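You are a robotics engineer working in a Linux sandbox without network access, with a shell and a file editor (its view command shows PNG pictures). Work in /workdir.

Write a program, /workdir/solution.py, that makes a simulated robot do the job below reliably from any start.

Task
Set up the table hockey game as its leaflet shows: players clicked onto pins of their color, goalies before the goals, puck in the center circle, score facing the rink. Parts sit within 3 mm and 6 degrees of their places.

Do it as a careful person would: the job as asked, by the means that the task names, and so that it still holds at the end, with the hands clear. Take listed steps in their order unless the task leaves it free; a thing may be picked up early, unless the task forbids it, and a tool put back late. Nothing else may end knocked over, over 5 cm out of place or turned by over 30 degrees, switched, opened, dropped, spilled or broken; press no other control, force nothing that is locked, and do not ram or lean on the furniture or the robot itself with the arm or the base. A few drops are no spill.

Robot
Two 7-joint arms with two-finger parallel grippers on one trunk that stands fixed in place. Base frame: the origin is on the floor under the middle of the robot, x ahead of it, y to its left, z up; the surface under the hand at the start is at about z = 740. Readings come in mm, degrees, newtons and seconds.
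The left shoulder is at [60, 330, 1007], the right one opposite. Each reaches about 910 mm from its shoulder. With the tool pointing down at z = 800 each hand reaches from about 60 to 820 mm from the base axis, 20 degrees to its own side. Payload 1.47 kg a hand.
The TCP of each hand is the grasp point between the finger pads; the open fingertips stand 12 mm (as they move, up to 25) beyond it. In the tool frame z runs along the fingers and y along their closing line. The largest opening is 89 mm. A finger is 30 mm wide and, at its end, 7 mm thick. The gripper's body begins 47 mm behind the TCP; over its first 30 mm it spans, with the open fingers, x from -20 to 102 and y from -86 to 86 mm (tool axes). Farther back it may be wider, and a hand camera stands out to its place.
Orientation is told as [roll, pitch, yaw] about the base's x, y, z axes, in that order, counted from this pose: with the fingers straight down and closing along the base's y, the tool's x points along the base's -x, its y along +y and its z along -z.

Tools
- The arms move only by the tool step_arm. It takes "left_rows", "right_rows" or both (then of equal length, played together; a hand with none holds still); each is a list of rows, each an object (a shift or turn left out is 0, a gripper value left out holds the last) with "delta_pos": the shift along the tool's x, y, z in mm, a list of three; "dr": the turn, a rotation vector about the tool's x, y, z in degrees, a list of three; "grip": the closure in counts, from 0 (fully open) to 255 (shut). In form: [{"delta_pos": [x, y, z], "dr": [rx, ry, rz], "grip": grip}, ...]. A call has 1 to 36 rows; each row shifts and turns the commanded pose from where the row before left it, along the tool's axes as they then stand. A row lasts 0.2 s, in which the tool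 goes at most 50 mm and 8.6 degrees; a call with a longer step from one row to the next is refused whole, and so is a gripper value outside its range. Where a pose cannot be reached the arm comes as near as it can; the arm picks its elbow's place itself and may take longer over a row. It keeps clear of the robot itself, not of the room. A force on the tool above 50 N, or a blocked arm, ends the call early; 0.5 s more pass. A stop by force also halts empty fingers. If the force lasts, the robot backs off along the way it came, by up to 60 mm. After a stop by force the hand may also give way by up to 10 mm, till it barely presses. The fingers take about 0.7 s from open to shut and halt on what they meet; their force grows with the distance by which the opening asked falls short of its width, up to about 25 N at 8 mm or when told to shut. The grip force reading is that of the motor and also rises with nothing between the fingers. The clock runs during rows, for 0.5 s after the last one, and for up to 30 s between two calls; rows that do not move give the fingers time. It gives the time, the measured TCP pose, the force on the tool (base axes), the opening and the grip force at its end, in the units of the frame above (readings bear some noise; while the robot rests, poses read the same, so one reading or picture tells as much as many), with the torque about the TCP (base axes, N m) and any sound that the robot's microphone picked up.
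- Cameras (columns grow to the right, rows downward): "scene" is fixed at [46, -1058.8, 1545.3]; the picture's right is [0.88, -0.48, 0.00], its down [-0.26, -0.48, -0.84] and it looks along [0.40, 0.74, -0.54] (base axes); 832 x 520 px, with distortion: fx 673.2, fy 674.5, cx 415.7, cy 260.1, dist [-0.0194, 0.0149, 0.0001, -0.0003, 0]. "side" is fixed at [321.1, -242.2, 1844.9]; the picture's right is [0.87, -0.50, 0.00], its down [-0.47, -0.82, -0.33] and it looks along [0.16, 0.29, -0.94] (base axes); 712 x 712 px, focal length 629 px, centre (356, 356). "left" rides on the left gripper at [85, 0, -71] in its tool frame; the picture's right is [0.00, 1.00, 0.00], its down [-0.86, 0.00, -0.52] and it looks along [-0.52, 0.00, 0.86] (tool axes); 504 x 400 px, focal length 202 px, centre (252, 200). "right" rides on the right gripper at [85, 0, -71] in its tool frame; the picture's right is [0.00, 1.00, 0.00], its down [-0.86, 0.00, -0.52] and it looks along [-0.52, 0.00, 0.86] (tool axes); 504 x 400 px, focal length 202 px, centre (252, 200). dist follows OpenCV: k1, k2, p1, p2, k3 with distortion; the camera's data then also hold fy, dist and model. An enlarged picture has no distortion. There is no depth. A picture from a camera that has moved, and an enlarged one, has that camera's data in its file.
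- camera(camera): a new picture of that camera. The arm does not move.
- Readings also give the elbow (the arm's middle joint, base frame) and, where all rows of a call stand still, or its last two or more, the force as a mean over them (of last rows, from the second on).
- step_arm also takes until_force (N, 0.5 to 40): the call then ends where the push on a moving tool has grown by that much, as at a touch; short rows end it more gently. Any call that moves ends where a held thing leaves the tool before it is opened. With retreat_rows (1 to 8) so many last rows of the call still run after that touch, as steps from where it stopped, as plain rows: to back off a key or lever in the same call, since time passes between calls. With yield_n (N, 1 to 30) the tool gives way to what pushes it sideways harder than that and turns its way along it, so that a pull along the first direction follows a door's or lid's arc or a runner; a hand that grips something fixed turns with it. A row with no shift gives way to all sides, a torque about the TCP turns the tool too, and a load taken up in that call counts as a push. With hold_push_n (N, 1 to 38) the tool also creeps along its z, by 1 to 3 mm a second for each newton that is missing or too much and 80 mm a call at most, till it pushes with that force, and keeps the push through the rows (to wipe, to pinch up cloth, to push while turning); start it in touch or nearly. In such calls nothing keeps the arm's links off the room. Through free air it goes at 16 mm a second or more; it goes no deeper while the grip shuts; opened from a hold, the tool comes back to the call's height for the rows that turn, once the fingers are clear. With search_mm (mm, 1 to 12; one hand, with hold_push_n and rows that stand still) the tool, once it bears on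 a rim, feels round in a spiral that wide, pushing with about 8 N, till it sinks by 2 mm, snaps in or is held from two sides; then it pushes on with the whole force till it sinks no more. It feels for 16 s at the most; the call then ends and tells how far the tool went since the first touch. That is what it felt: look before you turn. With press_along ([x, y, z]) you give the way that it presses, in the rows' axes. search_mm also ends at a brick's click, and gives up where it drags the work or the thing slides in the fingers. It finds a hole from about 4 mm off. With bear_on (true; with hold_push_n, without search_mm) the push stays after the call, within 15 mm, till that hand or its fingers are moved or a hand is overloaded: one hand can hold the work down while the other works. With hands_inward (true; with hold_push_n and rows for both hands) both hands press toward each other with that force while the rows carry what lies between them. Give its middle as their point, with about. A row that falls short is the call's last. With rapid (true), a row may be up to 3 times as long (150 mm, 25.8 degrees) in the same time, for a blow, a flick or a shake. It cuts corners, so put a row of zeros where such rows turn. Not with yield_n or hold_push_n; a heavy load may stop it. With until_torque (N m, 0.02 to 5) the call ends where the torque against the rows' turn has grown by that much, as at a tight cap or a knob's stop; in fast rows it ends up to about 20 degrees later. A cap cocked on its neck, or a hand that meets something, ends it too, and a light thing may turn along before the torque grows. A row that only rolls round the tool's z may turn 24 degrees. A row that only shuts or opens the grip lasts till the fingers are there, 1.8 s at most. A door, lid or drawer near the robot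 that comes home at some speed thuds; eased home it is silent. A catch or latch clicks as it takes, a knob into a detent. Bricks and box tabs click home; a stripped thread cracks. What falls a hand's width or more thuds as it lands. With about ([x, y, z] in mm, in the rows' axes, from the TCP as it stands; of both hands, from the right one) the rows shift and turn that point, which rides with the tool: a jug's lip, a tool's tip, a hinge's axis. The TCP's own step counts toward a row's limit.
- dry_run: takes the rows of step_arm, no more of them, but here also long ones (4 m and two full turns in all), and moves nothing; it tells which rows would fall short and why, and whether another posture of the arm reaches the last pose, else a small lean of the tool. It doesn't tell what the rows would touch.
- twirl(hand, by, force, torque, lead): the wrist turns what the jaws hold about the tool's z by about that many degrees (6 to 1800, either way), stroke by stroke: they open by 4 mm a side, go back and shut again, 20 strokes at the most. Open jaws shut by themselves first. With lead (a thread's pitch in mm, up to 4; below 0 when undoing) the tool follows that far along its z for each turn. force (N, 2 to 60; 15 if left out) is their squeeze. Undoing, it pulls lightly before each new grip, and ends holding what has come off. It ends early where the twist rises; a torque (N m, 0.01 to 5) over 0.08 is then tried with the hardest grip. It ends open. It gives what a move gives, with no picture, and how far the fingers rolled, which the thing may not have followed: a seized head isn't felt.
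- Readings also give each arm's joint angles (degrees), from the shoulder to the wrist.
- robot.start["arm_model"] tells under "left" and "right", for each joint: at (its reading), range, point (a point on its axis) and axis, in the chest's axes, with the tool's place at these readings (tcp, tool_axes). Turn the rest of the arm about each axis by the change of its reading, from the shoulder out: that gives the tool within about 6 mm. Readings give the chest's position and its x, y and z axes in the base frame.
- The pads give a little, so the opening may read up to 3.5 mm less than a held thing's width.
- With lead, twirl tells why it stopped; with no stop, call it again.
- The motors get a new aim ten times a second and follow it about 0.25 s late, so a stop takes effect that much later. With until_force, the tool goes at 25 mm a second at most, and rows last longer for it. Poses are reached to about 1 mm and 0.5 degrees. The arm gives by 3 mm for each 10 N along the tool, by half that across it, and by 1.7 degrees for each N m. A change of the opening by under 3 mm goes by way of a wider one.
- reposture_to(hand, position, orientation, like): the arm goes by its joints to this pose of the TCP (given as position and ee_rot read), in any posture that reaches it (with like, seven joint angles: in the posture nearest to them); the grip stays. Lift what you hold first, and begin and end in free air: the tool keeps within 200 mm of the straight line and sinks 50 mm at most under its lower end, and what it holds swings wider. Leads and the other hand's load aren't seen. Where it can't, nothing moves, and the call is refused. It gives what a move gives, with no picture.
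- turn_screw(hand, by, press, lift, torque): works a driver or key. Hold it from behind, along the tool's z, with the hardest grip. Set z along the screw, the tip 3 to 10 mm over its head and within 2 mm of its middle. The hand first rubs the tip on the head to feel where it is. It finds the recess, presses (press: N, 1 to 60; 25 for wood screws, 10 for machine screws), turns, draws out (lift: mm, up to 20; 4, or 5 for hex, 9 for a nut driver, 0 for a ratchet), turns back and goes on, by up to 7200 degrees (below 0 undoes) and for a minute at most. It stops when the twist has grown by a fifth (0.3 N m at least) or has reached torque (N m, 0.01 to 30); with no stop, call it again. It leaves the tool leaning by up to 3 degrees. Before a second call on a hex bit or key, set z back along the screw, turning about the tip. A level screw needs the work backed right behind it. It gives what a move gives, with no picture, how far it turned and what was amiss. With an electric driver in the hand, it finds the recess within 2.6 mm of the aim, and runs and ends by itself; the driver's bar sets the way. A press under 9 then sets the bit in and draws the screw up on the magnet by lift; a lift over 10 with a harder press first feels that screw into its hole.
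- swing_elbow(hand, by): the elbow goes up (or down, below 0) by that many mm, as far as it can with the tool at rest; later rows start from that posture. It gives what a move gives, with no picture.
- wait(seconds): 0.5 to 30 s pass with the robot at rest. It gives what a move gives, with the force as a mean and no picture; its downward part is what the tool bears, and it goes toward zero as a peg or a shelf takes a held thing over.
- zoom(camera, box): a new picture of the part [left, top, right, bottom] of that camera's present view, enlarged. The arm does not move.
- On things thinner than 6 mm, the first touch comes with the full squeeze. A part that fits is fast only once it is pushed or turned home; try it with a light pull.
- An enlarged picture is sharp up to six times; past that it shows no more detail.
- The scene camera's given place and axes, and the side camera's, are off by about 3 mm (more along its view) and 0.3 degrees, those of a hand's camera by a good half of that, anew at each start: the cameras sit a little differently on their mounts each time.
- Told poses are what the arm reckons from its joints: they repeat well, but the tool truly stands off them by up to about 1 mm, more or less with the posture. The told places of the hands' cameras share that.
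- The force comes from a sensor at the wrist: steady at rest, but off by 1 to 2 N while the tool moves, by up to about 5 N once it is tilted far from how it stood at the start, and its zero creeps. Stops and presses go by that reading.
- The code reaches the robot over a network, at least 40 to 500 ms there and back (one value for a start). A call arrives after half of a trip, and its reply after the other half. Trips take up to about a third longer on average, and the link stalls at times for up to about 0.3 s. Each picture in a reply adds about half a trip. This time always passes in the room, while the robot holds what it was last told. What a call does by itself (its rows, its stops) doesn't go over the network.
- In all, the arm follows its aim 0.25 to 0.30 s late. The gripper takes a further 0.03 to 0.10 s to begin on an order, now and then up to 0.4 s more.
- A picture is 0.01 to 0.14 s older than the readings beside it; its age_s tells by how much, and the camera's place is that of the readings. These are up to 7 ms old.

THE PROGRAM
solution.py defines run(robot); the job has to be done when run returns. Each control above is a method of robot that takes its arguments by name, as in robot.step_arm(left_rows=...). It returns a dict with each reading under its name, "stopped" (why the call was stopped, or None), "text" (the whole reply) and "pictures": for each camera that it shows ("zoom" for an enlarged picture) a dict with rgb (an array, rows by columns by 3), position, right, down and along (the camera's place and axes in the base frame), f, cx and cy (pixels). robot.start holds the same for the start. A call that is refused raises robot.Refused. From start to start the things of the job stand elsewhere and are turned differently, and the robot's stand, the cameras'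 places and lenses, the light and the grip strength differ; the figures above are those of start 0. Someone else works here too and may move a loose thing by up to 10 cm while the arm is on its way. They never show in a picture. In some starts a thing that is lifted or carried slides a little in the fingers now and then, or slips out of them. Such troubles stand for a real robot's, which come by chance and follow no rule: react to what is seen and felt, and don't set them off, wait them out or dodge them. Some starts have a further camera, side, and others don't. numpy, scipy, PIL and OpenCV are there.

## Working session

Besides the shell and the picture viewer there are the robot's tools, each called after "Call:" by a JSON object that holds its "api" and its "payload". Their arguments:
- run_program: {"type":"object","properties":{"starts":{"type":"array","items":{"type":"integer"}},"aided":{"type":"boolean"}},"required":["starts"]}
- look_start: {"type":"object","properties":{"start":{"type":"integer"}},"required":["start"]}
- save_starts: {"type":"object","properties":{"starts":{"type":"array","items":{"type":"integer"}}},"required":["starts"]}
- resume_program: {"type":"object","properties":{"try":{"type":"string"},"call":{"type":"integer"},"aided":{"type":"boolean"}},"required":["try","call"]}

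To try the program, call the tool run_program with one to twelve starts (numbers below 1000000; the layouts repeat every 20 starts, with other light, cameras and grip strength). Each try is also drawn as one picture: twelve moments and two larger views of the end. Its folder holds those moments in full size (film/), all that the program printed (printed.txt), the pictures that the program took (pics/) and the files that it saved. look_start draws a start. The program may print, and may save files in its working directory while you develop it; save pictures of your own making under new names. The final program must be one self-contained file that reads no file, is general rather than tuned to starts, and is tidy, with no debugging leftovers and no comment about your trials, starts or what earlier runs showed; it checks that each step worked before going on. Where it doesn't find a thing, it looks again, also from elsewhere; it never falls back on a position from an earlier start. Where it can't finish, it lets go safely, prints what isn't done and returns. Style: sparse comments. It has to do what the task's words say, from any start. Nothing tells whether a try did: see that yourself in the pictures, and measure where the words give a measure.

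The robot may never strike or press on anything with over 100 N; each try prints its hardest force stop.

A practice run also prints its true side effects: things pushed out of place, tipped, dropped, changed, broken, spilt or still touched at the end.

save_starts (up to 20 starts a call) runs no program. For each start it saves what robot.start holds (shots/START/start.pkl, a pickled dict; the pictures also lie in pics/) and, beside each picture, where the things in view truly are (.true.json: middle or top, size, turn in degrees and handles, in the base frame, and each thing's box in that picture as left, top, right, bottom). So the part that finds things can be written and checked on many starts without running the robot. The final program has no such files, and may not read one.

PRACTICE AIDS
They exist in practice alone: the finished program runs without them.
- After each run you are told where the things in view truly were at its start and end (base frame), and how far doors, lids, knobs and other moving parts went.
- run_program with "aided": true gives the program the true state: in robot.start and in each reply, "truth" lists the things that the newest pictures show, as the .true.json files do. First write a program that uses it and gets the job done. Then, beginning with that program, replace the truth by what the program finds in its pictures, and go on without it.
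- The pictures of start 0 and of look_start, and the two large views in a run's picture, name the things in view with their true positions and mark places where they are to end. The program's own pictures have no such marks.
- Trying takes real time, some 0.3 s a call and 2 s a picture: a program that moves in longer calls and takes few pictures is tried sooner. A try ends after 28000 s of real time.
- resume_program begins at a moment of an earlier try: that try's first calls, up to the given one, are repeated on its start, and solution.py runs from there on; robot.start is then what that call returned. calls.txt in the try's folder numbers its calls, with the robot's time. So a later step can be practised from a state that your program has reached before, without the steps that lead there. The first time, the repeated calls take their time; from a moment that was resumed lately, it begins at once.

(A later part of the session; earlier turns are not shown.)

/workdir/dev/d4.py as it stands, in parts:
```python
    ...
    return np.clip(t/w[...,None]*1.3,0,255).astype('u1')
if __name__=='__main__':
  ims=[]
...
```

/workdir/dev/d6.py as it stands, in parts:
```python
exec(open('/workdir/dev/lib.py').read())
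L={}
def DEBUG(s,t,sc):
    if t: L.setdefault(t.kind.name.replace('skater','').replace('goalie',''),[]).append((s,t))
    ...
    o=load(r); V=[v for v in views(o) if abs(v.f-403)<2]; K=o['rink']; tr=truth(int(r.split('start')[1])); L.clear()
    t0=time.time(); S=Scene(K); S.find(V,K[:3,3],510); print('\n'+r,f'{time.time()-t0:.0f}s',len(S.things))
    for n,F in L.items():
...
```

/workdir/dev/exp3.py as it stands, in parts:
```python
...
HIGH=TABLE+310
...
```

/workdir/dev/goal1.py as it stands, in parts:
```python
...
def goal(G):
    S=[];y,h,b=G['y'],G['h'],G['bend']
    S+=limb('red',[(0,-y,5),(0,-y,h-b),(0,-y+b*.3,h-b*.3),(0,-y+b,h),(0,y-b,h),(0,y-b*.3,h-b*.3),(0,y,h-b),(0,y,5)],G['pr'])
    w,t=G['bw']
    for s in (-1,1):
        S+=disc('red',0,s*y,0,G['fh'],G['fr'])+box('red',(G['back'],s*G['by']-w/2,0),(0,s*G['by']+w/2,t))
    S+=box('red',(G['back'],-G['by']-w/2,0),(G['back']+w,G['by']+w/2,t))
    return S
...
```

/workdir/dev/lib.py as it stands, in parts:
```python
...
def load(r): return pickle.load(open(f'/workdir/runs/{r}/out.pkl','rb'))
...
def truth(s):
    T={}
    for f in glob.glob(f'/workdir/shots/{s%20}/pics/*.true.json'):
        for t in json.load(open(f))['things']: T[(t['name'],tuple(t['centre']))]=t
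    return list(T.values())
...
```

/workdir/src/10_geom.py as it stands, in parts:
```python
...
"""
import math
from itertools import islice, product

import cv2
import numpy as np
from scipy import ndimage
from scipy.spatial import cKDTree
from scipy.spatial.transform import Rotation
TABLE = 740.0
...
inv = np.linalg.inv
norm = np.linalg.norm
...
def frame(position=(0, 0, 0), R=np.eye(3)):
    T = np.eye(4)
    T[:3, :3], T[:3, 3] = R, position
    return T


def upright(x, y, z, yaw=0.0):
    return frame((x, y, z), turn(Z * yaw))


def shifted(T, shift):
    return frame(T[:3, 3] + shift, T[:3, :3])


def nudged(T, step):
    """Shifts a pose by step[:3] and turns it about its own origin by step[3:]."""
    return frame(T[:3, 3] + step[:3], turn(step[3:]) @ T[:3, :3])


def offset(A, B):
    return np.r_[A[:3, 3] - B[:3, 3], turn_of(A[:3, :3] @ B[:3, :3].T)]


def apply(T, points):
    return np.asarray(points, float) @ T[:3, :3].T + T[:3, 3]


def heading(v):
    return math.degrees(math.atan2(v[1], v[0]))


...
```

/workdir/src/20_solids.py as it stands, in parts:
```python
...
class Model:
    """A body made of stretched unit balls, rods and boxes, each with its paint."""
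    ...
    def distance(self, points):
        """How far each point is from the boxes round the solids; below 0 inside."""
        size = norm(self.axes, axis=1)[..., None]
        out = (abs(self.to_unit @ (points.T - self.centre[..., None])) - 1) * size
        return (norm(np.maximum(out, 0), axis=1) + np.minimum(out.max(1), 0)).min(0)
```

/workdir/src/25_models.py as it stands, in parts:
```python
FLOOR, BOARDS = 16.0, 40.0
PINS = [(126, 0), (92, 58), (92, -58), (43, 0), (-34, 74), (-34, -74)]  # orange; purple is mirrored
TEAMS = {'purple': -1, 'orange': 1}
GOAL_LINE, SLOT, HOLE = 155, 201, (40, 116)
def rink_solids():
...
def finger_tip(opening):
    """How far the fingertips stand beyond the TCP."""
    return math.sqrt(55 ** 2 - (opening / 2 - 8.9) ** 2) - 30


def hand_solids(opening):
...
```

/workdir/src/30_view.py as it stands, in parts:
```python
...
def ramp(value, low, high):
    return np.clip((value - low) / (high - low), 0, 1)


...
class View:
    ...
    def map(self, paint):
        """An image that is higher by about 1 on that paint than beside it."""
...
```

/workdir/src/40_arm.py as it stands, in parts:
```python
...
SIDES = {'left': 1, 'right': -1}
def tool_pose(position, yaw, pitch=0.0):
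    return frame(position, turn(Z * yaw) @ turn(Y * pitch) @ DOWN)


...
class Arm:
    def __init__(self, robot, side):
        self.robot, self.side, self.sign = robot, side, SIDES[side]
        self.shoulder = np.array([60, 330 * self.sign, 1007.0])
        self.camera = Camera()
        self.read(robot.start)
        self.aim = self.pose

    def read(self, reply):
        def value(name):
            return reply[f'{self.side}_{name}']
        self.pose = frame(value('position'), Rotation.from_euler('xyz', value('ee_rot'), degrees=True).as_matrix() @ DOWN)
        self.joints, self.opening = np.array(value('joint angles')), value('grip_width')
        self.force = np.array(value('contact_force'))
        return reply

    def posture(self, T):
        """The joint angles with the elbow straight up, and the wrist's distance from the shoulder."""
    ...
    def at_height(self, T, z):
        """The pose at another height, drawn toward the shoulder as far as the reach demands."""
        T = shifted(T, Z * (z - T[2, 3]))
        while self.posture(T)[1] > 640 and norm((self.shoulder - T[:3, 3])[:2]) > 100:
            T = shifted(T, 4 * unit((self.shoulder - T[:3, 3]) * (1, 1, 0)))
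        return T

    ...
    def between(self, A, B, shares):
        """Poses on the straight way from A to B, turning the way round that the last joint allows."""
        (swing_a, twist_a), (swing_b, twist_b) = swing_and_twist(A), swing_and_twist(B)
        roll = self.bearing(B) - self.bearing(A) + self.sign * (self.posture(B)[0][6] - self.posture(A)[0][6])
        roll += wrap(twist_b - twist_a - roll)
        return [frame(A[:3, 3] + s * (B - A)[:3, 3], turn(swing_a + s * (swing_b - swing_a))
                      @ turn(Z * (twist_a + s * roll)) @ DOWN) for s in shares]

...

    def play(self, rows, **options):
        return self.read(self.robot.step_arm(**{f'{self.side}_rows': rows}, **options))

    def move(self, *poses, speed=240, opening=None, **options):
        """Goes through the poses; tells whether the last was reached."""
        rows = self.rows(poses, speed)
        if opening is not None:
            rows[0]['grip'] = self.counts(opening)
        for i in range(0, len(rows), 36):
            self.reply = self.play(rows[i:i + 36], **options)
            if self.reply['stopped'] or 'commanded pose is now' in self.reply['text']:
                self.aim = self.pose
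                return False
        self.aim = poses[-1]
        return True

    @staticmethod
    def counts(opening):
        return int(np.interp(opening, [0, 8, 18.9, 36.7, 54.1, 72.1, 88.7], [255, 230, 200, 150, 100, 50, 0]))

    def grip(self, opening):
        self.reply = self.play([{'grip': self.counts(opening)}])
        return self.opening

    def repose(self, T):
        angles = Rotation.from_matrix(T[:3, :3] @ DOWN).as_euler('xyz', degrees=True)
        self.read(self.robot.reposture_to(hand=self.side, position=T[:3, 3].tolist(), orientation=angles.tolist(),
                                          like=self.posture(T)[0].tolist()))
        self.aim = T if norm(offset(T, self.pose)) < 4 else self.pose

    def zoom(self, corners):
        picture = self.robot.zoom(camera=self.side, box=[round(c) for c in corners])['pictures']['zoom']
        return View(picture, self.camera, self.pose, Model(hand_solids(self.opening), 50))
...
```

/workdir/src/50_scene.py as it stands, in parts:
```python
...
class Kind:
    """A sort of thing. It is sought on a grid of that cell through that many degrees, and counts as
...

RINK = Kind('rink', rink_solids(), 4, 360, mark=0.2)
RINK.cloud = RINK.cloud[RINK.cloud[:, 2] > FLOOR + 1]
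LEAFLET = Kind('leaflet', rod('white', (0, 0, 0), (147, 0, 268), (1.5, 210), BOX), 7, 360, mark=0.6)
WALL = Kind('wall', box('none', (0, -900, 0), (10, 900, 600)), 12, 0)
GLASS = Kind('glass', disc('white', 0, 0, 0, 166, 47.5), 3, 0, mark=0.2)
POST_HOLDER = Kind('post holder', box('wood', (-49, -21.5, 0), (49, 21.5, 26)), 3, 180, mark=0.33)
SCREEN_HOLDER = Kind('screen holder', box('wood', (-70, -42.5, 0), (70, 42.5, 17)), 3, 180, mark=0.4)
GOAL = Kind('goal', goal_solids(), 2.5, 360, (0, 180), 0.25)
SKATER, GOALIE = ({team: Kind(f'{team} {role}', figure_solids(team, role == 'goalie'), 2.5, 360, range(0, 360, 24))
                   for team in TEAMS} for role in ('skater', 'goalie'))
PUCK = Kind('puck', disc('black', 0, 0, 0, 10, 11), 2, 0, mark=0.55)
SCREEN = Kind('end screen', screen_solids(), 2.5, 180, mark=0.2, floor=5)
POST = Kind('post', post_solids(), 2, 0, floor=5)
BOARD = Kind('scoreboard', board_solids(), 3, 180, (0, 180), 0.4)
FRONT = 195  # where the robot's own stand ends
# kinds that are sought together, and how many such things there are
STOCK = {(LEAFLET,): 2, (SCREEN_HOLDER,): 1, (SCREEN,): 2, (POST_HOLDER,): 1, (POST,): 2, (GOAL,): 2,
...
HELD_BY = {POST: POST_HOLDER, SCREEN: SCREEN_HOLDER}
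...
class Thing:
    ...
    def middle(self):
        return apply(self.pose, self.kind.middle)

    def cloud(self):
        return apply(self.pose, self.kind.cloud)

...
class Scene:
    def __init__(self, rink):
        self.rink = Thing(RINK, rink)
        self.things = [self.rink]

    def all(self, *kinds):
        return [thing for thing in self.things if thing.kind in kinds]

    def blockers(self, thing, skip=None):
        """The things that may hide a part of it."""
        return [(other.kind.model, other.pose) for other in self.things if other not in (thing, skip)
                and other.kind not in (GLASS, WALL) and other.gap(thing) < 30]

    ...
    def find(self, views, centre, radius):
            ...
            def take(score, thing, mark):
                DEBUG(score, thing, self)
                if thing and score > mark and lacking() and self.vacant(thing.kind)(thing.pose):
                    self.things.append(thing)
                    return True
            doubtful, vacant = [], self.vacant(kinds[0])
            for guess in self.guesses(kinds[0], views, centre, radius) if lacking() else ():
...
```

View /workdir/start0/pics/000_scene.png

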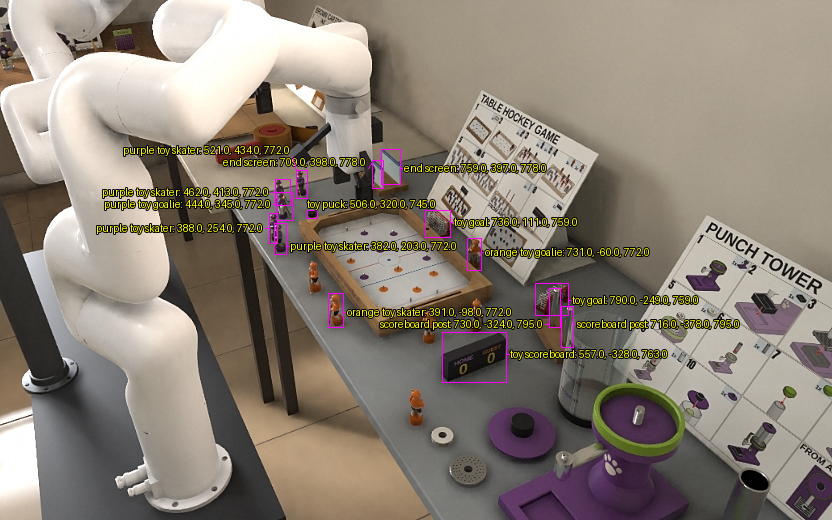

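View /workdir/start0/pics/000_side.png

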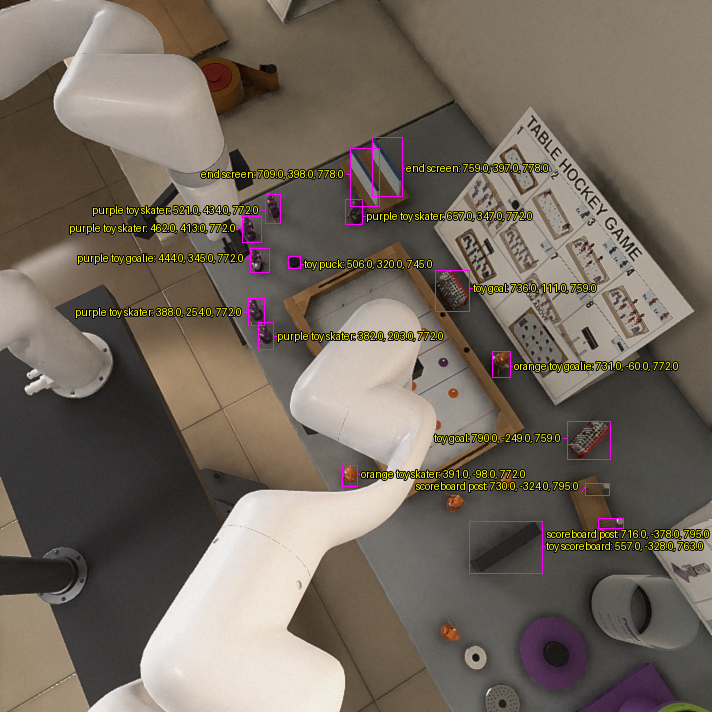

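```bash
cd /workdir; ls runs/01[0-4]*; cat runs/014_start1/printed.txt | cut -c1-260 | head -90; head -30 runs/014_start1/calls.txt | cut -c1-200
```

```text
runs/010_start1:
calls.txt
film
film.png
h.png
out.pkl
pics
printed.txt
r.png
solution.py

runs/011_start1:
calls.txt
film
film.png
h.png
out.pkl
pics
printed.txt
solution.py

runs/012_start1:
calls.txt
film
film.png
out.pkl
pics
printed.txt
solution.py

runs/013_start1:
calls.txt
film
film.png
out.pkl
pics
printed.txt
solution.py

runs/014_start1:
calls.txt
film
film.png
out.pkl
pics
printed.txt
solution.py
after repose [ 0.4  0.   0.   0.   0.  -0.2]
moved read [-0.3  0.3 -0.1  0.   0.1 -0.1] pic [-0.02  0.91 -0.48  0.02 -0.06 -0.12]
t: 7.7
left_position: [209.8, 590.0, 1080.2]
left_ee_rot: [0.1, -0.1, -120.0]
left_contact_force: [0.0, -0.4, 0.2]
left_ft_torque: [0.05, 0.01, -0.01]
left_grip_width: 88.8
left_finger_force: 0.1
left_joint angles: [-57.8, -34.6, -1.6, 129.3, -0.8, 85.4, 0.9]
left_elbow: [-6.9, 227.0, 1278.1]
right_position: [449.7, -149.7, 879.9]
right_ee_rot: [-0.1, 0.0, -90.1]
right_contact_force: [0.1, -0.1, -0.1]
right_ft_torque: [0.02, 0.0, 0.0]
right_grip_width: 88.8
right_finger_force: 0.1
right_joint angles: [18.0, -0.7, 6.8, 133.1, 0.1, 47.7, -65.2]
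right_elbow: [104.1, -309.0, 1300.9]
right joints allow a turn about the tool's z of: [240.0, -110.0]
chest position: [0.1, 0.0, 1007.0]
chest axes: [[1.0, 0.0001, 0.0], [-0.0001, 1.0, 0.0], [0.0, 0.0, 1.0]]
again read [-0.3  0.3 -0.1  0.   0.1 -0.1] pic [ 0.09  0.66 -0.33  0.05 -0.09 -0.15]
wait read [-0.2  0.1  0.   0.1 -0.  -0.1] pic [ 0.1   0.67 -0.33  0.05 -0.11 -0.16]
still read [-0.2  0.1  0.   0.1 -0.  -0.1] pic [ 0.1   0.67 -0.33  0.05 -0.11 -0.16]
[1. 0. 0.] 0.4 read [-0.7  0.1  0.   0.1 -0.  -0.1] pic [-0.31  0.67 -0.33  0.05 -0.1  -0.16]
[1. 0. 0.] 0.4 read [ 0.  -0.5 -0.2  0.1 -0.  -0.1] pic [ 0.32  0.08 -0.43  0.06 -0.11 -0.14]
[1. 0. 0.] 0.4 read [-0.4 -0.3 -0.1  0.1 -0.  -0.1] pic [-0.15  0.18 -0.43  0.06 -0.12 -0.13]
[1. 0. 0.] 0.4 read [ 0.4  0.3 -0.3  0.   0.  -0.1] pic [ 0.89  1.   -0.27  0.08 -0.09 -0.15]
[1. 0. 0.] 0.4 read [ 0.1  0.4 -0.1  0.1 -0.  -0.1] pic [ 0.51  1.01 -0.18  0.09 -0.1  -0.15]
[1. 0. 0.] -0.4 read [ 0.5  0.4 -0.1  0.1 -0.  -0.1] pic [ 0.91  1.   -0.18  0.08 -0.1  -0.15]
[1. 0. 0.] -0.4 read [ 0.1  0.7  0.1  0.1 -0.  -0.1] pic [ 0.04  1.17 -0.23  0.05 -0.12 -0.14]
[1. 0. 0.] -0.4 read [ 0.1 -0.7  0.3  0.1 -0.  -0.1] pic [ 0.12  0.39  0.14  0.07 -0.12 -0.15]
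[1. 0. 0.] -0.4 read [ 0.4 -0.5  0.2  0.1 -0.  -0.1] pic [ 0.52  0.49  0.04  0.07 -0.11 -0.14]
[1. 0. 0.] -0.4 read [-0.2  0.3 -0.1  0.1 -0.  -0.1] pic [ 0.14  0.78 -0.15  0.07 -0.11 -0.13]
[0. 1. 0.] 0.4 read [-0.2 -0.2 -0.1  0.1 -0.  -0.1] pic [ 0.2   0.28 -0.25  0.07 -0.1  -0.14]
[0. 1. 0.] 0.4 read [ 0.2  0.1  0.   0.   0.  -0.1] pic [ 0.4   0.66 -0.23  0.05 -0.11 -0.16]
[0. 1. 0.] 0.4 read [ 0.2 -0.4  0.1  0.1 -0.  -0.1] pic [ 0.4   0.17 -0.23  0.05 -0.12 -0.17]
[0. 1. 0.] 0.4 read [ 0.2 -0.8  0.1  0.1 -0.  -0.1] pic [ 0.39 -0.23 -0.23  0.05 -0.12 -0.17]
[0. 1. 0.] 0.4 read [-0.1  0.3 -0.2  0.   0.  -0.1] pic [ 0.01  0.98 -0.46  0.07 -0.1  -0.14]
[0. 1. 0.] -0.4 read [-0.1  0.6 -0.2  0.1 -0.  -0.1] pic [ 0.11  1.29 -0.46  0.07 -0.1  -0.15]
[0. 1. 0.] -0.4 read [ 0.4 -0.4  0.   0.1 -0.  -0.1] pic [ 0.49  0.28 -0.05  0.07 -0.1  -0.16]
[0. 1. 0.] -0.4 read [ 0.4  0.1  0.   0.1 -0.  -0.1] pic [ 0.49  0.68 -0.15  0.07 -0.1  -0.16]
[0. 1. 0.] -0.4 read [ 0.1 -0.1 -0.1  0.1 -0.  -0.1] pic [ 0.26  0.4  -0.27  0.08 -0.1  -0.17]
[0. 1. 0.] -0.4 read [ 0.   0.3 -0.2  0.1 -0.  -0.1] pic [ 0.17  0.89 -0.35  0.07 -0.09 -0.16]
[0. 0. 1.] 0.4 read [ 0.   0.3 -0.6  0.1 -0.  -0.1] pic [ 0.19  0.89 -0.65  0.07 -0.09 -0.16]
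[0. 0. 1.] 0.4 read [-0.1 -0.1  0.4  0.1 -0.  -0.1] pic [ 0.03  0.77  0.28  0.05 -0.13 -0.16]
[0. 0. 1.] 0.4 read [-0.1 -0.1 -0.1  0.1 -0.  -0.1] pic [-0.08  0.76 -0.22  0.05 -0.12 -0.16]
[0. 0. 1.] 0.4 read [-0.1  0.3  0.3  0.1 -0.  -0.1] pic [ 0.24  0.78  0.34  0.07 -0.13 -0.15]
[0. 0. 1.] 0.4 read [-0.1  0.3 -0.2  0.1 -0.  -0.1] pic [ 0.12  0.67 -0.15  0.06 -0.11 -0.15]
[0. 0. 1.] -0.4 read [-0.1  0.3  0.2  0.1 -0.  -0.1] pic [ 0.12  0.67  0.25  0.06 -0.12 -0.15]
[0. 0. 1.] -0.4 read [-0.1  0.2 -0.3  0.   0.  -0.1] pic [ 0.09  0.67 -0.53  0.05 -0.09 -0.15]
[0. 0. 1.] -0.4 read [-0.1  0.2  0.2  0.1 -0.  -0.1] pic [ 0.11  0.68 -0.05  0.06 -0.11 -0.15]
[0. 0. 1.] -0.4 read [-0.1  0.2  0.5  0.1 -0.  -0.1] pic [ 0.11  0.68  0.35  0.06 -0.1  -0.15]
[0. 0. 1.] -0.4 read [-0.3  0.2 -0.3  0.   0.  -0.1] pic [-0.02  0.67 -0.33  0.05 -0.08 -0.15]
[ 0.  0. 10.] read [ 0.1 -0.4  0.4  0.1 -0.  -0.1] pic [ 0.6   0.09  0.14  0.07 -0.12 -0.17]
[ -0.  -0. -10.] read [ 0.5 -0.2 -0.2  0.   0.  -0.1] pic [ 0.61  0.46  0.08  0.05 -0.1  -0.15]
[10.  0.  0.] read [-0.2  0.3 -0.1  0.   0.  -0.1] pic [ 0.01  0.97 -0.43  0.05 -0.11 -0.15]
[-10.  -0.  -0.] read [ 0.2  0.4  0.7  0.1 -0.1 -0.1] pic [ 0.46  1.08  0.35  0.06 -0.13 -0.13]
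[ 0. 10.  0.] read [-0.1 -0.2 -0.3  0.   0.  -0.1] pic [-0.01  0.56 -0.23  0.05 -0.1  -0.15]
[ -0. -10.  -0.] read [ 0.4 -0.3  0.5  0.1 -0.  -0.1] pic [ 0.6   0.41  0.32  0.09 -0.13 -0.18]
[ 0.  0. 10.] read [ 0.1 -0.3  0.   0.1 -0.  -0.1] pic [ 0.31  0.28 -0.25  0.07 -0.11 -0.15]
[ -0.  -0. -10.] read [ 0.5 -0.1 -0.3  0.   0.  -0.1] pic [ 0.27  0.66 -0.52  0.05 -0.09 -0.17]
1 3.6 s reposture_to
2 6.0 s reposture_to
3 7.7 s step_arm
4 8.0 s camera
5 8.3 s camera
6 10.1 s wait
7 10.2 s camera
8 11.7 s step_arm
9 11.9 s camera
10 13.0 s step_arm
11 13.2 s camera
12 14.2 s step_arm
13 14.4 s camera
14 15.4 s step_arm
15 15.6 s camera
16 16.6 s step_arm
17 16.8 s camera
18 17.9 s step_arm
19 18.0 s camera
20 19.1 s step_arm
21 19.3 s camera
22 20.3 s step_arm
23 20.5 s camera
24 21.5 s step_arm
25 21.8 s camera
26 22.8 s step_arm
27 23.0 s camera
28 24.0 s step_arm
29 24.2 s camera
30 25.2 s step_arm
```

```bash
cd /workdir; cat runs/012_start1/printed.txt | cut -c1-250 | grep -v '^\(left\|right\|chest\|t:\)' | head -75
```

```text
Traceback (most recent call last):
  File "solution.py", line 608, in run
    try: go(robot)
         ~~^^^^^^^
  File "solution.py", line 614, in go
    v=R.look(); ticks=grid(np.arange(300,700,4.),np.arange(-300,200,4.),[756.])[:,:,0]; sc=0
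  File "solution.py", line 580, in look
    reply = self.read(self.robot.zoom(camera=self.side, box=corners.tolist()))
  File "solution.py", line 483, in read
    self.pose = frame(value('position'), Rotation.from_euler('xyz', value('ee_rot'), degrees=True).as_matrix() @ DOWN)
                      ~~~~~^^^^^^^^^^^^
  File "solution.py", line 482, in value
    return reply[f'{self.side}_{name}']
           ~~~~~^^^^^^^^^^^^^^^^^^^^^^^
KeyError: 'right_position'
```

```bash
cd /workdir; cat runs/013_start1/printed.txt | cut -c1-230 | grep -v '^\(left\|right\|chest\|t:\)' | tail -n +10 | head -95
```

```text
 above [-0.71  0.04 -0.01 -0.11  0.    0.03]
  until5 left [-0.91  0.48  0.81 -0.11  0.    0.03] F [ 0.6 -0.1  0.8] w 26.5 | stopped in row 7 (left hand): the force on the tool changed by as much as was asked; the commanded pose now lies on the row's line, as far along as th
  until10 left [ 0.29 -0.62  1.01 -0.11  0.    0.03] F [ 0.3 -0.3  0.7] w 26.5 | stopped in row 4 (left hand): the force on the tool changed by as much as was asked; the commanded pose now lies on the row's line, as far along as t
  until15 left [-0.01  0.38  0.71 -0.11  0.    0.03] F [0.5 0.1 0. ] w 22.1 | stopped in row 4 (left hand): the force on the tool changed by as much as was asked; the commanded pose now lies on the row's line, as far along as the 
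 inhand  in [-0.88  0.   -0.98 -0.   -0.19  0.01] 0.04 22.1
 end [-0.   -0.08 -0.02 -0.01 -0.   -0.31] 0.01 truth ([468.0, 56.0, 788.0], -61.0, 0, [756.0, 821.0]) want [470.4   47.27 756.43]
==== purple toy goalie0 t 71.7 truth [299.08  25.69 740.  ] yaw 154.00 lean 0.00 slack 158.2838598151174 164.9957716691722
 seen [303.2   21.98 740.  ] yaw 148.88 lean 0.00 0.01 0.0
 down [-0.   -0.18 -0.1   0.46  0.19  0.12]
 width 0.0 [ 0.2 -0.1  0.2]
 inhand  lift [-0.37 -0.53 -0.18  0.47 -0.25  0.16] 0.02 0.0
 inhand  hover [ 1.58  1.13  0.16 -1.04  1.23  0.58] 0.01 0.0
 rink [-0.75 -0.1   0.03  0.   -0.    0.  ] 0.31
 above [-0.82 -0.69  0.35  0.23 -0.18  0.04]
  until5 left [-0.64  0.13 -8.44  0.23 -0.18  0.04] F [0.3 0.1 0. ] w 0.0 | None []
  until10 left [-0.54  0.03 -8.14  0.23 -0.18  0.04] F [ 0.5 -0.1  0. ] w 0.0 | None []
  until15 left [-0.54  0.13 -8.24  0.23 -0.18  0.04] F [0.5 0.  0. ] w 0.0 | None []
 inhand  in [-2.24  1.08  0.31 -1.21 -1.89 -6.19] 0.11 0.0
 end [-2.24 -0.21  0.57 -0.01  0.04  1.1 ] 0.05 truth ([468.0, 56.0, 788.0], -61.0, 0, [756.0, 821.0]) want [466.17   2.97 756.43]
==== purple toy skater0 t 102.4 truth [335.15 266.42 740.  ] yaw 26.00 lean 0.00 slack 53.539900882336184 124.50606801754202
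 seen [337.36 265.18 740.12] yaw 26.59 lean 0.00 0.59 0.59
 down [-0.66  0.12  0.58  0.13 -0.04 -0.19]
 width 23.9 [ 0.4 -0.1  0.2]
 inhand  lift [ 1.61 -0.82 -2.27  0.25  0.43  0.65] 0.73 23.9
 inhand  hover [-0.18  0.13 -0.16 -0.19 -0.18 -1.54] 0.46 23.9
 rink [-0.27 -0.02  0.42 -0.    0.   -0.09] 0.3
 above [-0.32 -0.42  0.1   0.07  0.06 -0.02]
  until5 left [-0.37 -0.34  1.29 -0.03  0.06 -0.02] F [0.6 0.1 0.7] w 23.9 | stopped in row 7 (left hand): the force on the tool changed by as much as was asked; the commanded pose now lies on the row's line, as far along as the t
  until10 left [-0.29 -0.35  1.3  -0.03 -0.04 -0.02] F [0.5 0.2 1.1] w 23.9 | stopped in row 5 (left hand): the force on the tool changed by as much as was asked; the commanded pose now lies on the row's line, as far along as the 
  until15 left [-0.37 -0.34  1.29 -0.03  0.06 -0.02] F [0.2 0.6 1.2] w 23.9 | stopped in row 5 (left hand): the force on the tool changed by as much as was asked; the commanded pose now lies on the row's line, as far along as the 
 inhand  in [-0.47  0.06  0.13 -0.06 -0.26 -0.92] 0.41 23.9
 end [-1.73 -0.21 -1.13 -0.05 -0.44 -0.51] 0.36 truth ([524.0, -30.0, 788.0], -91.0, 0, [756.0, 821.0]) want [524.23 -30.94 756.43]
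==== purple toy skater1 t 130.4 truth [328.97 130.84 740.  ] yaw -151.00 lean 0.00 slack 105.39046706416764 164.99526628716308
 seen [327.42 131.54 740.06] yaw -150.67 lean 0.00 0.54 0.5
 down [ 0.48  1.26  0.04  0.41 -0.11  0.07]
 width 23.5 [ 0.6 -0.3  0.4]
 inhand  lift [ 0.99 -1.12 -1.67 -0.15  0.54 -0.3 ] 0.61 23.5
 inhand  hover [-0.27 -0.07 -0.19  0.02 -0.39  0.03] 0.5 23.5
 rink [-0.79 -0.18  0.18 -0.   -0.   -0.02] 0.29
 above [ 0.84  0.74 -0.19  0.18  0.05 -0.28]
  until5 left [ 0.88  0.88 10.81  0.18 -0.05 -0.28] F [ 0.2 -0.3  1.1] w 23.5 | stopped in row 3 (left hand): the force on the tool changed by as much as was asked; the commanded pose now lies on the row's line, as far along as th
  until10 left [ 1.08  0.58 10.81  0.18 -0.05 -0.28] F [ 0.2 -0.1  1. ] w 23.5 | stopped in row 5 (left hand): the force on the tool changed by as much as was asked; the commanded pose now lies on the row's line, as far along as t
  until15 left [-0.01  1.11 10.11  0.08  0.05  0.22] F [-0.4 -1.3  0.3] w 23.5 | stopped in row 6 (left hand): the force on the tool changed by as much as was asked; the commanded pose now lies on the row's line, as far along as t
 inhand  in [-0.28 -0.33 -0.22  0.44 -0.61 -0.5 ] 0.47 23.5
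 end [-1.57 -0.    0.17 -0.16 -0.25 -0.03] 0.41 truth ([408.0, -30.0, 790.0], -90.0, 0, [757.0, 822.0]) want [408.23 -31.13 756.43]
==== purple toy skater2 t 154.1 truth [393.24 219.37 740.  ] yaw -89.00 lean 0.00 slack 121.73317566188086 124.43783393039644
 seen [392.18 217.91 740.06] yaw -88.86 lean 0.00 0.48 0.49
 down [ 0.82 -0.11 -0.16  0.3   0.21 -0.14]
 width 23.9 [ 0.9 -0.4  0.1]
 inhand  lift [ 0.82 -0.09 -2.15  0.07  0.13  1.04] 0.52 23.9
 inhand  hover [-0.27 -0.01 -0.01 -0.07 -0.2  -1.66] 0.45 23.9
 rink [-0.84 -0.24 -0.13 -0.   -0.   -0.01] 0.65
 above [ 1.1  -0.59  0.23 -0.1   0.07  0.17]
  until4 left [ 0.84 -0.69 11.23 -0.    0.07  0.17] F [ 0.3 -0.3  0.7] w 23.9 | stopped in row 3 (left hand): the force on the tool changed by as much as was asked; the commanded pose now lies on the row's line, as far along as th
  search left [-2.36 -1.86  1.93 -0.2   0.07  0.07] F [ 0.5 -0.8  0.6] w 23.9 | stopped in row 4 (left hand): it sank and bears again, or is held from two sides; the commanded pose is now the measured one ['the left tool went sinc
 inhand  in [-0.31  0.01  0.1   0.02 -0.08 -0.44] 0.44 23.9
 end [-1.11  0.   -0.36 -0.19 -0.68 -0.78] 0.37 truth ([392.0, -156.0, 788.0], -91.0, 0, [756.0, 821.0]) want [ 392.43 -157.15  756.43]
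==== puck0 t 179.7 truth [491. 256. 740.] yaw 124.00 lean 0.00 slack 80.22701083863078 106.4746318723295
 seen [492.46 255.89 739.99] yaw 125.64 lean 0.00 0.92 0.85
 down [ 0.54  0.21  0.51 -0.   -0.   -0.14]
 width 22.1 [ 0.1 -0.5  0.7]
 inhand  lift [-2.03 -0.24  2.21  0.01  0.24  0.  ] 1.0 22.1
 inhand  hover [ 0.05  0.04 -0.05  0.    0.25 -0.  ] 0.79 22.1
 rink [-1.04 -0.33  0.27  0.   -0.    0.  ] 0.68
 above [ 0.83  0.01  0.05  0.21  0.11 -0.16]
  until3 left [ 0.37  0.03 -2.65  0.21  0.11 -0.06] F [ 0.  -0.2  0.6] w 22.1 | stopped in row 5 (left hand): the force on the tool changed by as much as was asked; the commanded pose now lies on the row's line, as far along as th
 inhand  in [ 0.26 -0.01 -0.24  0.02  0.28 -0.  ] 0.79 22.1
 end [ 0.65 -0.44 -3.83  0.52 -0.02 -0.08] 1.0 truth ([473.0, -120.0, 761.0], -137.0, 0, [756.0, 766.0]) want [ 470.67 -119.73  756.43]
==== screen0 t 205.9 truth [558. 237. 745.] yaw -85.00 lean 0.00 slack 165.0 164.99607738905183
 seen [558.65 236.07 744.96] yaw -85.02 lean 0.00 0.73 0.75
 down [-0.35  0.13 -0.06 -0.21  0.08 -0.08]
 width 5.7 [ 0.1 -0.6  0.3]
 inhand  lift [-0.21  0.3   0.36 -0.09  1.2   0.05] 0.48 5.7
 inhand  hover [-0.17 -0.01  2.06  0.21  0.29 -0.08] 0.54 5.7
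 rink [-0.48  0.06 -0.06 -0.   -0.    0.03] 0.19
 above [-0.49  0.27 -0.3  -0.38 -0.18 -0.01]
  until5 left [-0.07 -0.45 -3.71 -0.18 -0.18 -0.01] F [-0.2  0.   1.1] w 5.7 | stopped in row 10 (left hand): the force on the tool changed by as much as was asked; the commanded pose now lies on the row's line, as far along as th
  until10 left [ 0.23 -0.48 -3.81  0.12 -0.18 -0.02] F [-3.4  1.5  8. ] w 5.7 | None []
  until15 left [ 0.35 -0.58 -3.81  0.12 -0.28 -0.02] F [-3.4  1.4  8.1] w 5.7 | None []
 inhand  in [ 0.82 -0.57  0.54  0.55  2.06 -0.16] 0.61 5.7
 end [-0.74  0.22 -4.21  0.27 -0.54  0.23] 0.61 truth ([470.0, 82.0, 799.0], 0.0, 0, [766.0, 832.0]) want [470.35  81.27 768.43]
==== post0 t 21.7 truth [ 646. -468.  745.] yaw -123.00 lean 0.00 slack 108.39328892271908 124.18983676861819
 seen [ 649.59 -463.85  745.06] yaw -128.00 lean 0.00 0.64 0.63
 down [0.11 1.65 0.94 0.   0.   0.3 ]
 width 10.1 [ 0.3 -0.3  0. ]
 inhand  lift [4.46 0.78 0.13 0.28 2.97 0.  ] 0.81 10.1
 inhand  hover [-0.42  0.4   1.33  0.04 -0.37  0.  ] 0.84 10.1
 rink [-0.13  0.1  -0.02 -0.   -0.   -0.04] 0.43
 above [-1.24  1.76  1.34 -0.   -0.02  0.25]
  until5 left [-0.2   1.99 -3.76 -0.1  -0.02  0.25] F [-0.8 -0.2  3.6] w 10.1 | None []
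  until10 left [-0.2   1.99 -3.76 -0.1  -0.02  0.25] F [-0.7 -0.3  3.6] w 10.1 | None []
  until15 left [-0.2   1.99 -3.76 -0.1  -0.02  0.25] F [-0.7 -0.2  3.6] w 10.1 | None []
 inhand  in [-0.09  0.    1.6   0.1  -0.93 -0.  ] 0.67 10.1
 end [ 0.62  0.76 -0.34  0.82 -0.3  -0.01] 0.64 truth ([586.0, -80.0, 810.0], -85.0, 0, [760.0, 860.0]) want [586.61 -79.54 762.43]
==== post1 t 261.8 truth [ 677. -422.  745.] yaw -123.00 lean 0.00 slack 86.82154403274922 153.16535086113544
```

```bash
cd /workdir; python3 - <<'E'
import re
p='src/40_arm.py'; s=open(p).read()
a=s.index("    def play(self"); b=s.index("    def repose(self")
s=s[:a]+'''    def play(self, rows, **options):
        reply = self.read(self.robot.step_arm(**{f'{self.side}_rows': rows}, **options))
        self.clicked = self.clicked or bool(re.search(r'heard:.*(snap|click)', reply['text']))
        if 'commanded pose' in reply['text']:
            self.aim = self.pose
        return not reply['stopped']

    def move(self, *poses, speed=240, opening=None, **options):
        """Goes through the poses; tells whether the last was reached."""
        rows = self.rows(poses, speed)
        if opening is not None:
            rows[0]['grip'] = self.counts(opening)
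        if not all(self.play(rows[i:i + 36], **options) for i in range(0, len(rows), 36)):
            self.aim = self.pose
            return False
        miss = offset(self.pose, poses[-1])
        self.aim = nudged(poses[-1], miss * (0.5 if norm(miss) < 2 else 1))
        return norm(miss) < 5

    @staticmethod
    def counts(opening):
        return int(np.interp(opening, [0, 8, 18.9, 36.7, 54.1, 72.1, 88.7], [255, 230, 200, 150, 100, 50, 0]))

    def grip(self, opening):
        self.play([{'grip': self.counts(opening)}])

    def raise_elbow(self):
        if abs(self.joints[2]) > 15:
            self.read(self.robot.swing_elbow(hand=self.side, by=300))
            self.aim = self.pose

'''+s[b:]
s=s.replace("        self.aim = self.pose\n\n    def read","        self.aim, self.clicked = self.pose, False\n        self.home = tool_pose((210, 590 * self.sign, 1080), -120 * self.sign)\n\n    def read")
s=s.replace("        self.aim = T if norm(offset(T, self.pose)) < 4 else self.pose\n","        self.aim = self.pose\n")
open(p,'w').write(s+'\n')
p='src/10_geom.py'; s=open(p).read()
s=s.replace("import math\nfrom itertools import islice, product","import math\nimport re\nfrom collections import namedtuple\nfrom functools import cache\nfrom itertools import product")
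s=s.replace("from scipy.spatial import cKDTree","from scipy.optimize import linear_sum_assignment\nfrom scipy.spatial import Delaunay, cKDTree")
open(p,'w').write(s)
p='src/50_scene.py'; s=open(p).read()
s=s.replace("                DEBUG(score, thing, self)\n","")
s=s.replace("RINK = Kind('rink', rink_solids(), 4, 360, mark=0.2)","RINK = Kind('rink', rink_solids(), 4, 360, (0, 180), 0.2)")
open(p,'w').write(s)
E
cat > src/60_plan.py <<'E'


# ---------------------------------------------------------------- grips and plans

class Grip:
    """A way to hold a part, with the fingertips that deep past a point of it."""

    def __init__(self, kind, point, depth, spin, pitch, cost, firm=True):
        tool = tool_pose(point, spin, pitch)
        corner = apply(tool, [(-15.5, 0, depth), (15.5, 0, depth)])[:, 2].min()
        tool = shifted(tool, Z * max(2 - corner, 0))
        x, y, z = apply(inv(tool), kind.model.cloud(1.5)).T
        y = y[(abs(x) < 15) & (z < depth)]
        self.width, self.cost, self.firm = np.ptp(y), cost + abs(pitch) / 10, firm
        self.pose = tool @ frame((0, (y.min() + y.max()) / 2, depth - finger_tip(self.width)))


@cache
def grips(kind):
    """The grips of a part, best first. Only firm ones can press it home."""
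    pitches, around = (0, -10, 10, -20, 20, -30, 30), range(0, 360, 30)
    if kind in FIGURES:
        found = [Grip(kind, (0, -1, 41), 8 if kind in GOALIE.values() else 16, spin + off, pitch, abs(off) / 15)
                 for spin, off, pitch in product((90, 270), (0, -15, 15, -30, 30), pitches)]
        found += [Grip(kind, (0, 0, 59), 5, spin, pitch, 5, False) for spin, pitch in product(around, pitches)]
    else:
        point, depth = {GOAL: ((-8, 0, 24), 12), PUCK: ((0, 0, 6), 4), SCREEN: ((0, 0, 54), 11),
                        POST: ((0, 0, 80), 13), BOARD: ((0, 0, 33), 14)}[kind]
        found = [Grip(kind, point, depth, spin, pitch, abs(pitch) / 5 * (kind is PUCK))
                 for spin, pitch in product((0, 180) if kind.turns else around, pitches[:5 if kind is PUCK else 7])]
    return sorted(found, key=lambda grip: grip.cost)


class Place:
    """Where a part is set down: that deep over pins or into a hole, or loosely if depth is None."""

    def __init__(self, kind, pose, depth=None):
        self.kind, self.pose, self.depth = kind, pose, depth

    def poses(self):
        turns = range(0, 360, 30) if not self.kind.turns else (0, 180) if self.kind is SCREEN else (0,)
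        return [self.pose @ upright(0, 0, 0, yaw) for yaw in turns]


def leaflet_steps(rink):
    def place(kind, depth, *where):
        return Place(kind, rink @ upright(*where), depth)
    ends = (-1, 1)
    return [[place(GOAL, 8, s * GOAL_LINE, 0, FLOOR, 90 + 90 * s) for s in ends],
            *([place((SKATER if i else GOALIE)[team], 8, s * x, y, FLOOR) for i, (x, y) in enumerate(PINS)]
              for team, s in TEAMS.items()),
            [place(PUCK, 0, 0, 0, FLOOR)],
            [place(SCREEN, 14, s * SLOT, 0, BOARDS - 14, 90) for s in ends],
            [place(POST, 20, s * HOLE[0], HOLE[1], BOARDS - 20) for s in ends],
            [place(BOARD, 16, 0, HOLE[1], BOARDS + 64)]]


Move = namedtuple('Move', 'cost arm grip thing place target openings', defaults=[None] * 6)
NO_MOVE = Move(np.inf)


@cache
def hand(opening):
    return Model(hand_solids(opening), 50)


class Room:
    """The free space among the things, but for one that is to be moved."""

    def __init__(self, scene, but=None):
        things = [thing for thing in scene.things if thing is not but]
        self.points = np.concatenate([thing.cloud() for thing in things])
        self.doubt = np.concatenate([np.full(len(t.kind.cloud), DOUBT.get(t.kind, 0)) for t in things])
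        self.tree = cKDTree(self.points)

    def clearance(self, body, pose):
        centres, radii = apply(pose, body.centre), norm(body.axes, axis=(1, 2)) + 25
        near = np.unique(np.concatenate(self.tree.query_ball_point(centres, radii))).astype(int)
        return np.min(body.distance(apply(inv(pose), self.points[near])) - self.doubt[near], initial=25)

    def opening(self, tool, width, gaps):
        """The opening that leaves most room on both sides of the fingers: that room, the opening."""
        best = -np.inf, None
        for gap in gaps:
            if gap > best[0]:
                opening = round(min(width + 2 * gap, 88))
                best = max(best, (min(gap, self.clearance(hand(opening), tool)), opening))
        return best

    def route(self, arm, goal, body):
        """The lowest way to a pose that keeps the body clear."""
        low = max(arm.aim[2, 3], goal[2, 3])
        for height in np.arange(low, max(low, HIGH) + 16, 15):
            up, over = arm.at_height(arm.aim, height), arm.at_height(goal, height)
            d = offset(up, over)
            level = arm.between(up, over, np.linspace(0, 1, 3 + int(norm(d[:3]) / 15 + norm(d[3:]) / 5)))
            if all(self.clearance(body, T) > 14 and arm.posture(T)[1] > 140 for T in level):
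                break
        return [up, over, goal]


class Planner:
    def __init__(self, scene, arms, thing):
        self.scene, self.arms, self.thing, self.room = scene, arms, thing, Room(scene, thing)
        self.known = {}

    def access(self, arm, grip, pose, taking):
        """The cost of holding the part at a pose, and the opening to come or to leave with."""
        tool = pose @ grip.pose
        key = arm, taking, round(grip.width), np.round(tool, 2).tobytes()
        if key not in self.known:
            slack, room, opening = min(arm.slack(tool), arm.slack(shifted(tool, Z * 45))), 0, None
            if slack > 0:
                room, opening = self.room.opening(tool, grip.width, (8, 5, 3) if taking else (5, 3.5, 2))
            spare = room - (2 if taking else 1)
            cost = 3 * ramp(-slack, -25, 0) + 8 * ramp(-spare, -4 if taking else -2.5, 0) ** 2
            self.known[key] = cost if spare >= 0 else np.inf, opening
        return self.known[key]

    def direct(self, start, place, limit=np.inf):
        """The best single move of the part from a pose to a place."""
        best, targets = Move(limit), place.poses()
        for grip, arm in product(grips(self.thing.kind), self.arms):
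            if grip.cost < best.cost and (grip.firm or place.depth is None):
                take, wide = self.access(arm, grip, start, True)
                for target in targets:
                    if grip.cost + take < best.cost:
                        put, narrow = self.access(arm, grip, target, False)
                        cost = grip.cost + take + put + 0.2 * (arm is not self.arms[0])
                        if cost < best.cost:
                            best = Move(cost, arm, grip, self.thing, place, target, (wide, narrow))
        return best if best.arm else NO_MOVE

    def spots(self):
        """Free places on the ice and on the table for setting the part down, the roomiest first."""
        kind, rink, found = self.thing.kind, self.scene.rink.pose, []
        for x, y in product(range(-330, 331, 22), range(-220, 221, 22)):
            on_ice = abs(x) < 192 and abs(y) < 107
            pose = rink @ upright(x, y, FLOOR * on_ice)
            if on_ice or self.scene.on_table(pose[:3, 3], kind.radius / 2):
                gap = self.room.tree.query(apply(pose, [(0, 0, 8), (0, 0, 30), (0, 0, 50)]))[0].min() - kind.radius
                if gap > 6:
                    found.append((math.hypot(x, y) / 15 - min(gap, 25), pose))
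        chosen = []
        for _, pose in sorted(found, key=lambda f: f[0]):
            if all(norm((pose - other)[:3, 3]) > 60 for other in chosen):
                chosen.append(pose)
        return chosen[:10]

    def detour(self, places, limit):
        """The first of two moves that set the part down on the way, for another grip or the other hand."""
        best, kind = Move(limit - 4), self.thing.kind
        for spot in self.spots() if kind not in HELD_BY else ():
            for yaw in range(0, kind.turns and 360 or 1, 30):
                stop = Place(kind, spot @ upright(0, 0, 0, yaw))
                first = self.direct(self.thing.pose, stop, best.cost)
                for place in places if first.arm else ():
                    cost = first.cost + self.direct(stop.pose, place, best.cost - first.cost).cost
                    if cost < best.cost:
                        best = first._replace(cost=cost)
            if best.arm:
                return best._replace(cost=best.cost + 4)
        return NO_MOVE


def next_move(scene, arms, things, places):
    """Shares the places out among the parts and gives the easiest move; arms[0] is the one at work."""
    planners = [Planner(scene, arms, thing) for thing in things]
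    moves = [[p.direct(p.thing.pose, place) if place.kind is p.thing.kind else NO_MOVE for place in places]
             for p in planners]
    pairs = zip(*linear_sum_assignment([[min(move.cost, 30) for move in row] for row in moves]))
    best = min((moves[i][j] for i, j in pairs), key=lambda move: move.cost)
    for planner in planners if best.cost > 6 else ():
        detour = planner.detour([place for place in places if place.kind is planner.thing.kind], best.cost)
        best = detour if detour.arm else best
    return best
E
python3 - <<'E'
p='/workdir/src/50_scene.py'; s=open(p).read()
s=s.replace("FRONT = 195  # where the robot's own stand ends\n","FIGURES = (*SKATER.values(), *GOALIE.values())\nDOUBT = {LEAFLET: 7, GLASS: 5}  # extra room kept from things that are only roughly known\nFRONT = 195  # where the robot's own stand ends\nHIGH = TABLE + 310  # at this height the hand clears everything\n")
s=s.replace("        self.things = [self.rink]\n","        self.things = [self.rink]\n        self.ground = list(apply(rink, list(product((-210, 210), (-125, 125), [0]))))\n")
s=s.replace("    def blockers(self","""    def on_table(self, point, margin):
        \"\"\"Whether a point lies that far within the area where parts have been seen to stand.\"\"\"
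        around = point[:2] + margin * np.array([(1, 0), (0, 1), (-1, 0), (0, -1)])
        return (Delaunay(np.array(self.ground)[:, :2]).find_simplex(around) >= 0).all()

    def blockers(self""")
s=s.replace("                    self.things.append(thing)\n","                    self.things.append(thing)\n                    self.ground += [thing.middle()] * (thing.kind not in DOUBT)\n")
open(p,'w').write(s)
E
cat > dev/p1.py <<'E'
exec(open('/workdir/dev/lib.py').read())
K={k.name:k for k in (RINK,LEAFLET,WALL,GLASS,POST_HOLDER,SCREEN_HOLDER,GOAL,PUCK,SCREEN,POST,BOARD,*FIGURES)}
RKS=pickle.load(open('/workdir/dev/RK.pkl','rb'))
class Rb:
    start=pickle.load(open('/workdir/shots/0/start.pkl','rb'))
def layout(n):
    f=f'/workdir/dev/lay{n}.pkl'
    if os.path.exists(f): L=[(K[k],p) for k,p in pickle.load(open(f,'rb'))]
    else:
        c=RKS[n]; L=[(RINK,upright(c[0],c[1],740,-90)),(LEAFLET,upright(c[0]+195,c[1]+45,740,0)),(WALL,upright(c[0]+405,0,740)),(GLASS,upright(c[0]+100,c[1]-528,740))]
        for t in truth(n):
            nm=t['name'].replace('toy ','').replace('scoreboard post','post'); k=K.get(nm)
            if not k: continue
            off=(2.2,-4.5,0) if k in FIGURES else (-12,0,0) if k is GOAL else (0,0,0)
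            L.append((k,upright(*t['centre'][:2],k.stand[2,3],t['yaw'])@frame(-np.array(off,float))))
        for k,h in HELD_BY.items():
            P=[p for kk,p in L if kk is k]
            if len(P)==2: L.append((h,upright(*(P[0]+P[1])[:2,3]/2,740,heading((P[0]-P[1])[:2,3])+90*(k is SCREEN))))
    S=Scene(L[0][1]); S.things+=[Thing(*l) for l in L[1:]]; S.ground+=[t.middle() for t in S.things if t.kind not in (*DOUBT,WALL)]
    return S
if __name__=='__main__':
  for n in map(int,sys.argv[1:]):
    S=layout(n); arms=[Arm(Rb,s) for s in SIDES]; t0=time.time(); out=[]
    for step in leaflet_steps(S.rink.pose):
        places=list(step); things=S.all(*{p.kind for p in step})
        while things and places:
            m=next_move(S,arms,things,places)
            if not m.arm: out.append('FAIL '+str([(t.kind.name,t.pose[:2,3].round().tolist(),round(heading(t.pose[:2,0]))) for t in things])); break
            if arms[0] is not m.arm: arms.reverse()
            if m.cost>3 or m.place.depth is None: out.append(f"{m.thing.kind.name.split()[-1][:6]}{m.arm.side[0]}{m.cost:.0f}{'*'*(m.place.depth is None)}{'H'*(not m.grip.firm)}")
            m.thing.pose=m.target
            if m.place.depth is not None: things.remove(m.thing); places.remove(m.place)
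    print(n,S.rink.pose[:2,3].round(),len(S.things),f'{time.time()-t0:.0f}s',' '.join(out),flush=True)
E
python3 -c "
import pickle; r=pickle.load(open('dev/RK.pkl','rb')); print(type(r), r[0])"; (python3 dev/p1.py 0 1 2 3 4 5 6 7 8 9 > dev/a.txt 2>&1 & python3 dev/p1.py 10 11 12 13 14 15 16 17 18 19 > dev/b.txt 2>&1; wait); cat dev/a.txt dev/b.txt
```

```text
<class 'dict'> [567.  30.]
0 [570.  28.] 27 6s FAIL [('goal', [794.0, -260.0], -77)] skaterl4 goaliel6
1 [ 471. -120.] 22 3s goaliel6 goalier6 screenr3
2 [420.  27.] 22 9s skaterl3 goaliel6 goalier6
3 [ 520. -120.] 27 31s skaterl4 goaliel8 goalier12* goalier6 puckl6 screenr3 FAIL [('scoreboard', [807.0, -379.0], -14)]
4 [ 470. -170.] 26 10s skaterl5 goaliel7 goalier6 FAIL [('scoreboard', [689.0, -550.0], -160)]
5 [420.  27.] 22 16s goaliel10* goaliel6 goalier7
6 [522. -18.] 22 7s goalier10 FAIL [('purple skater', [754.0, 206.0], 61)] goalier6
7 [ 570. -117.] 22 43s goaliel9 goalier9 FAIL [('end screen', [629.0, 193.0], -75)]
8 [ 570. -170.] 27 5s goalr3 goalier6 goalier6 FAIL [('end screen', [680.0, 190.0], 83)]
9 [420.  30.] 22 15s skaterl4 goaliel6 goalier8
10 [ 620. -120.] 27 27s goalr6 goaliel9 goalier7 puckl3 FAIL [('end screen', [774.0, 193.0], 94)] scorebr4
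11 [567. -69.] 22 26s FAIL [('goal', [581.0, -381.0], -82)] skaterr7 goalier7 screenl6
12 [519. -24.] 22 3s goaliel6 goalier6
13 [ 471. -171.] 22 16s goalier6 goalier8
14 [521. -70.] 27 22s goaliel6 goalier8 screenl3
15 [ 471. -120.] 22 22s FAIL [('goal', [521.0, -547.0], -169)] goaliel6 FAIL [('purple skater', [683.0, 88.0], 161)] FAIL [('puck', [773.0, 124.0], -94)]
16 [ 471. -120.] 27 4s goaliel6 goalier6
17 [474. -21.] 22 16s goaliel6 goalier9 puckl3
18 [468. -72.] 22 16s goaliel6 goalier9
19 [ 471. -171.] 22 1s FAIL [('goal', [742.0, 152.0], -16)] goalier6
```

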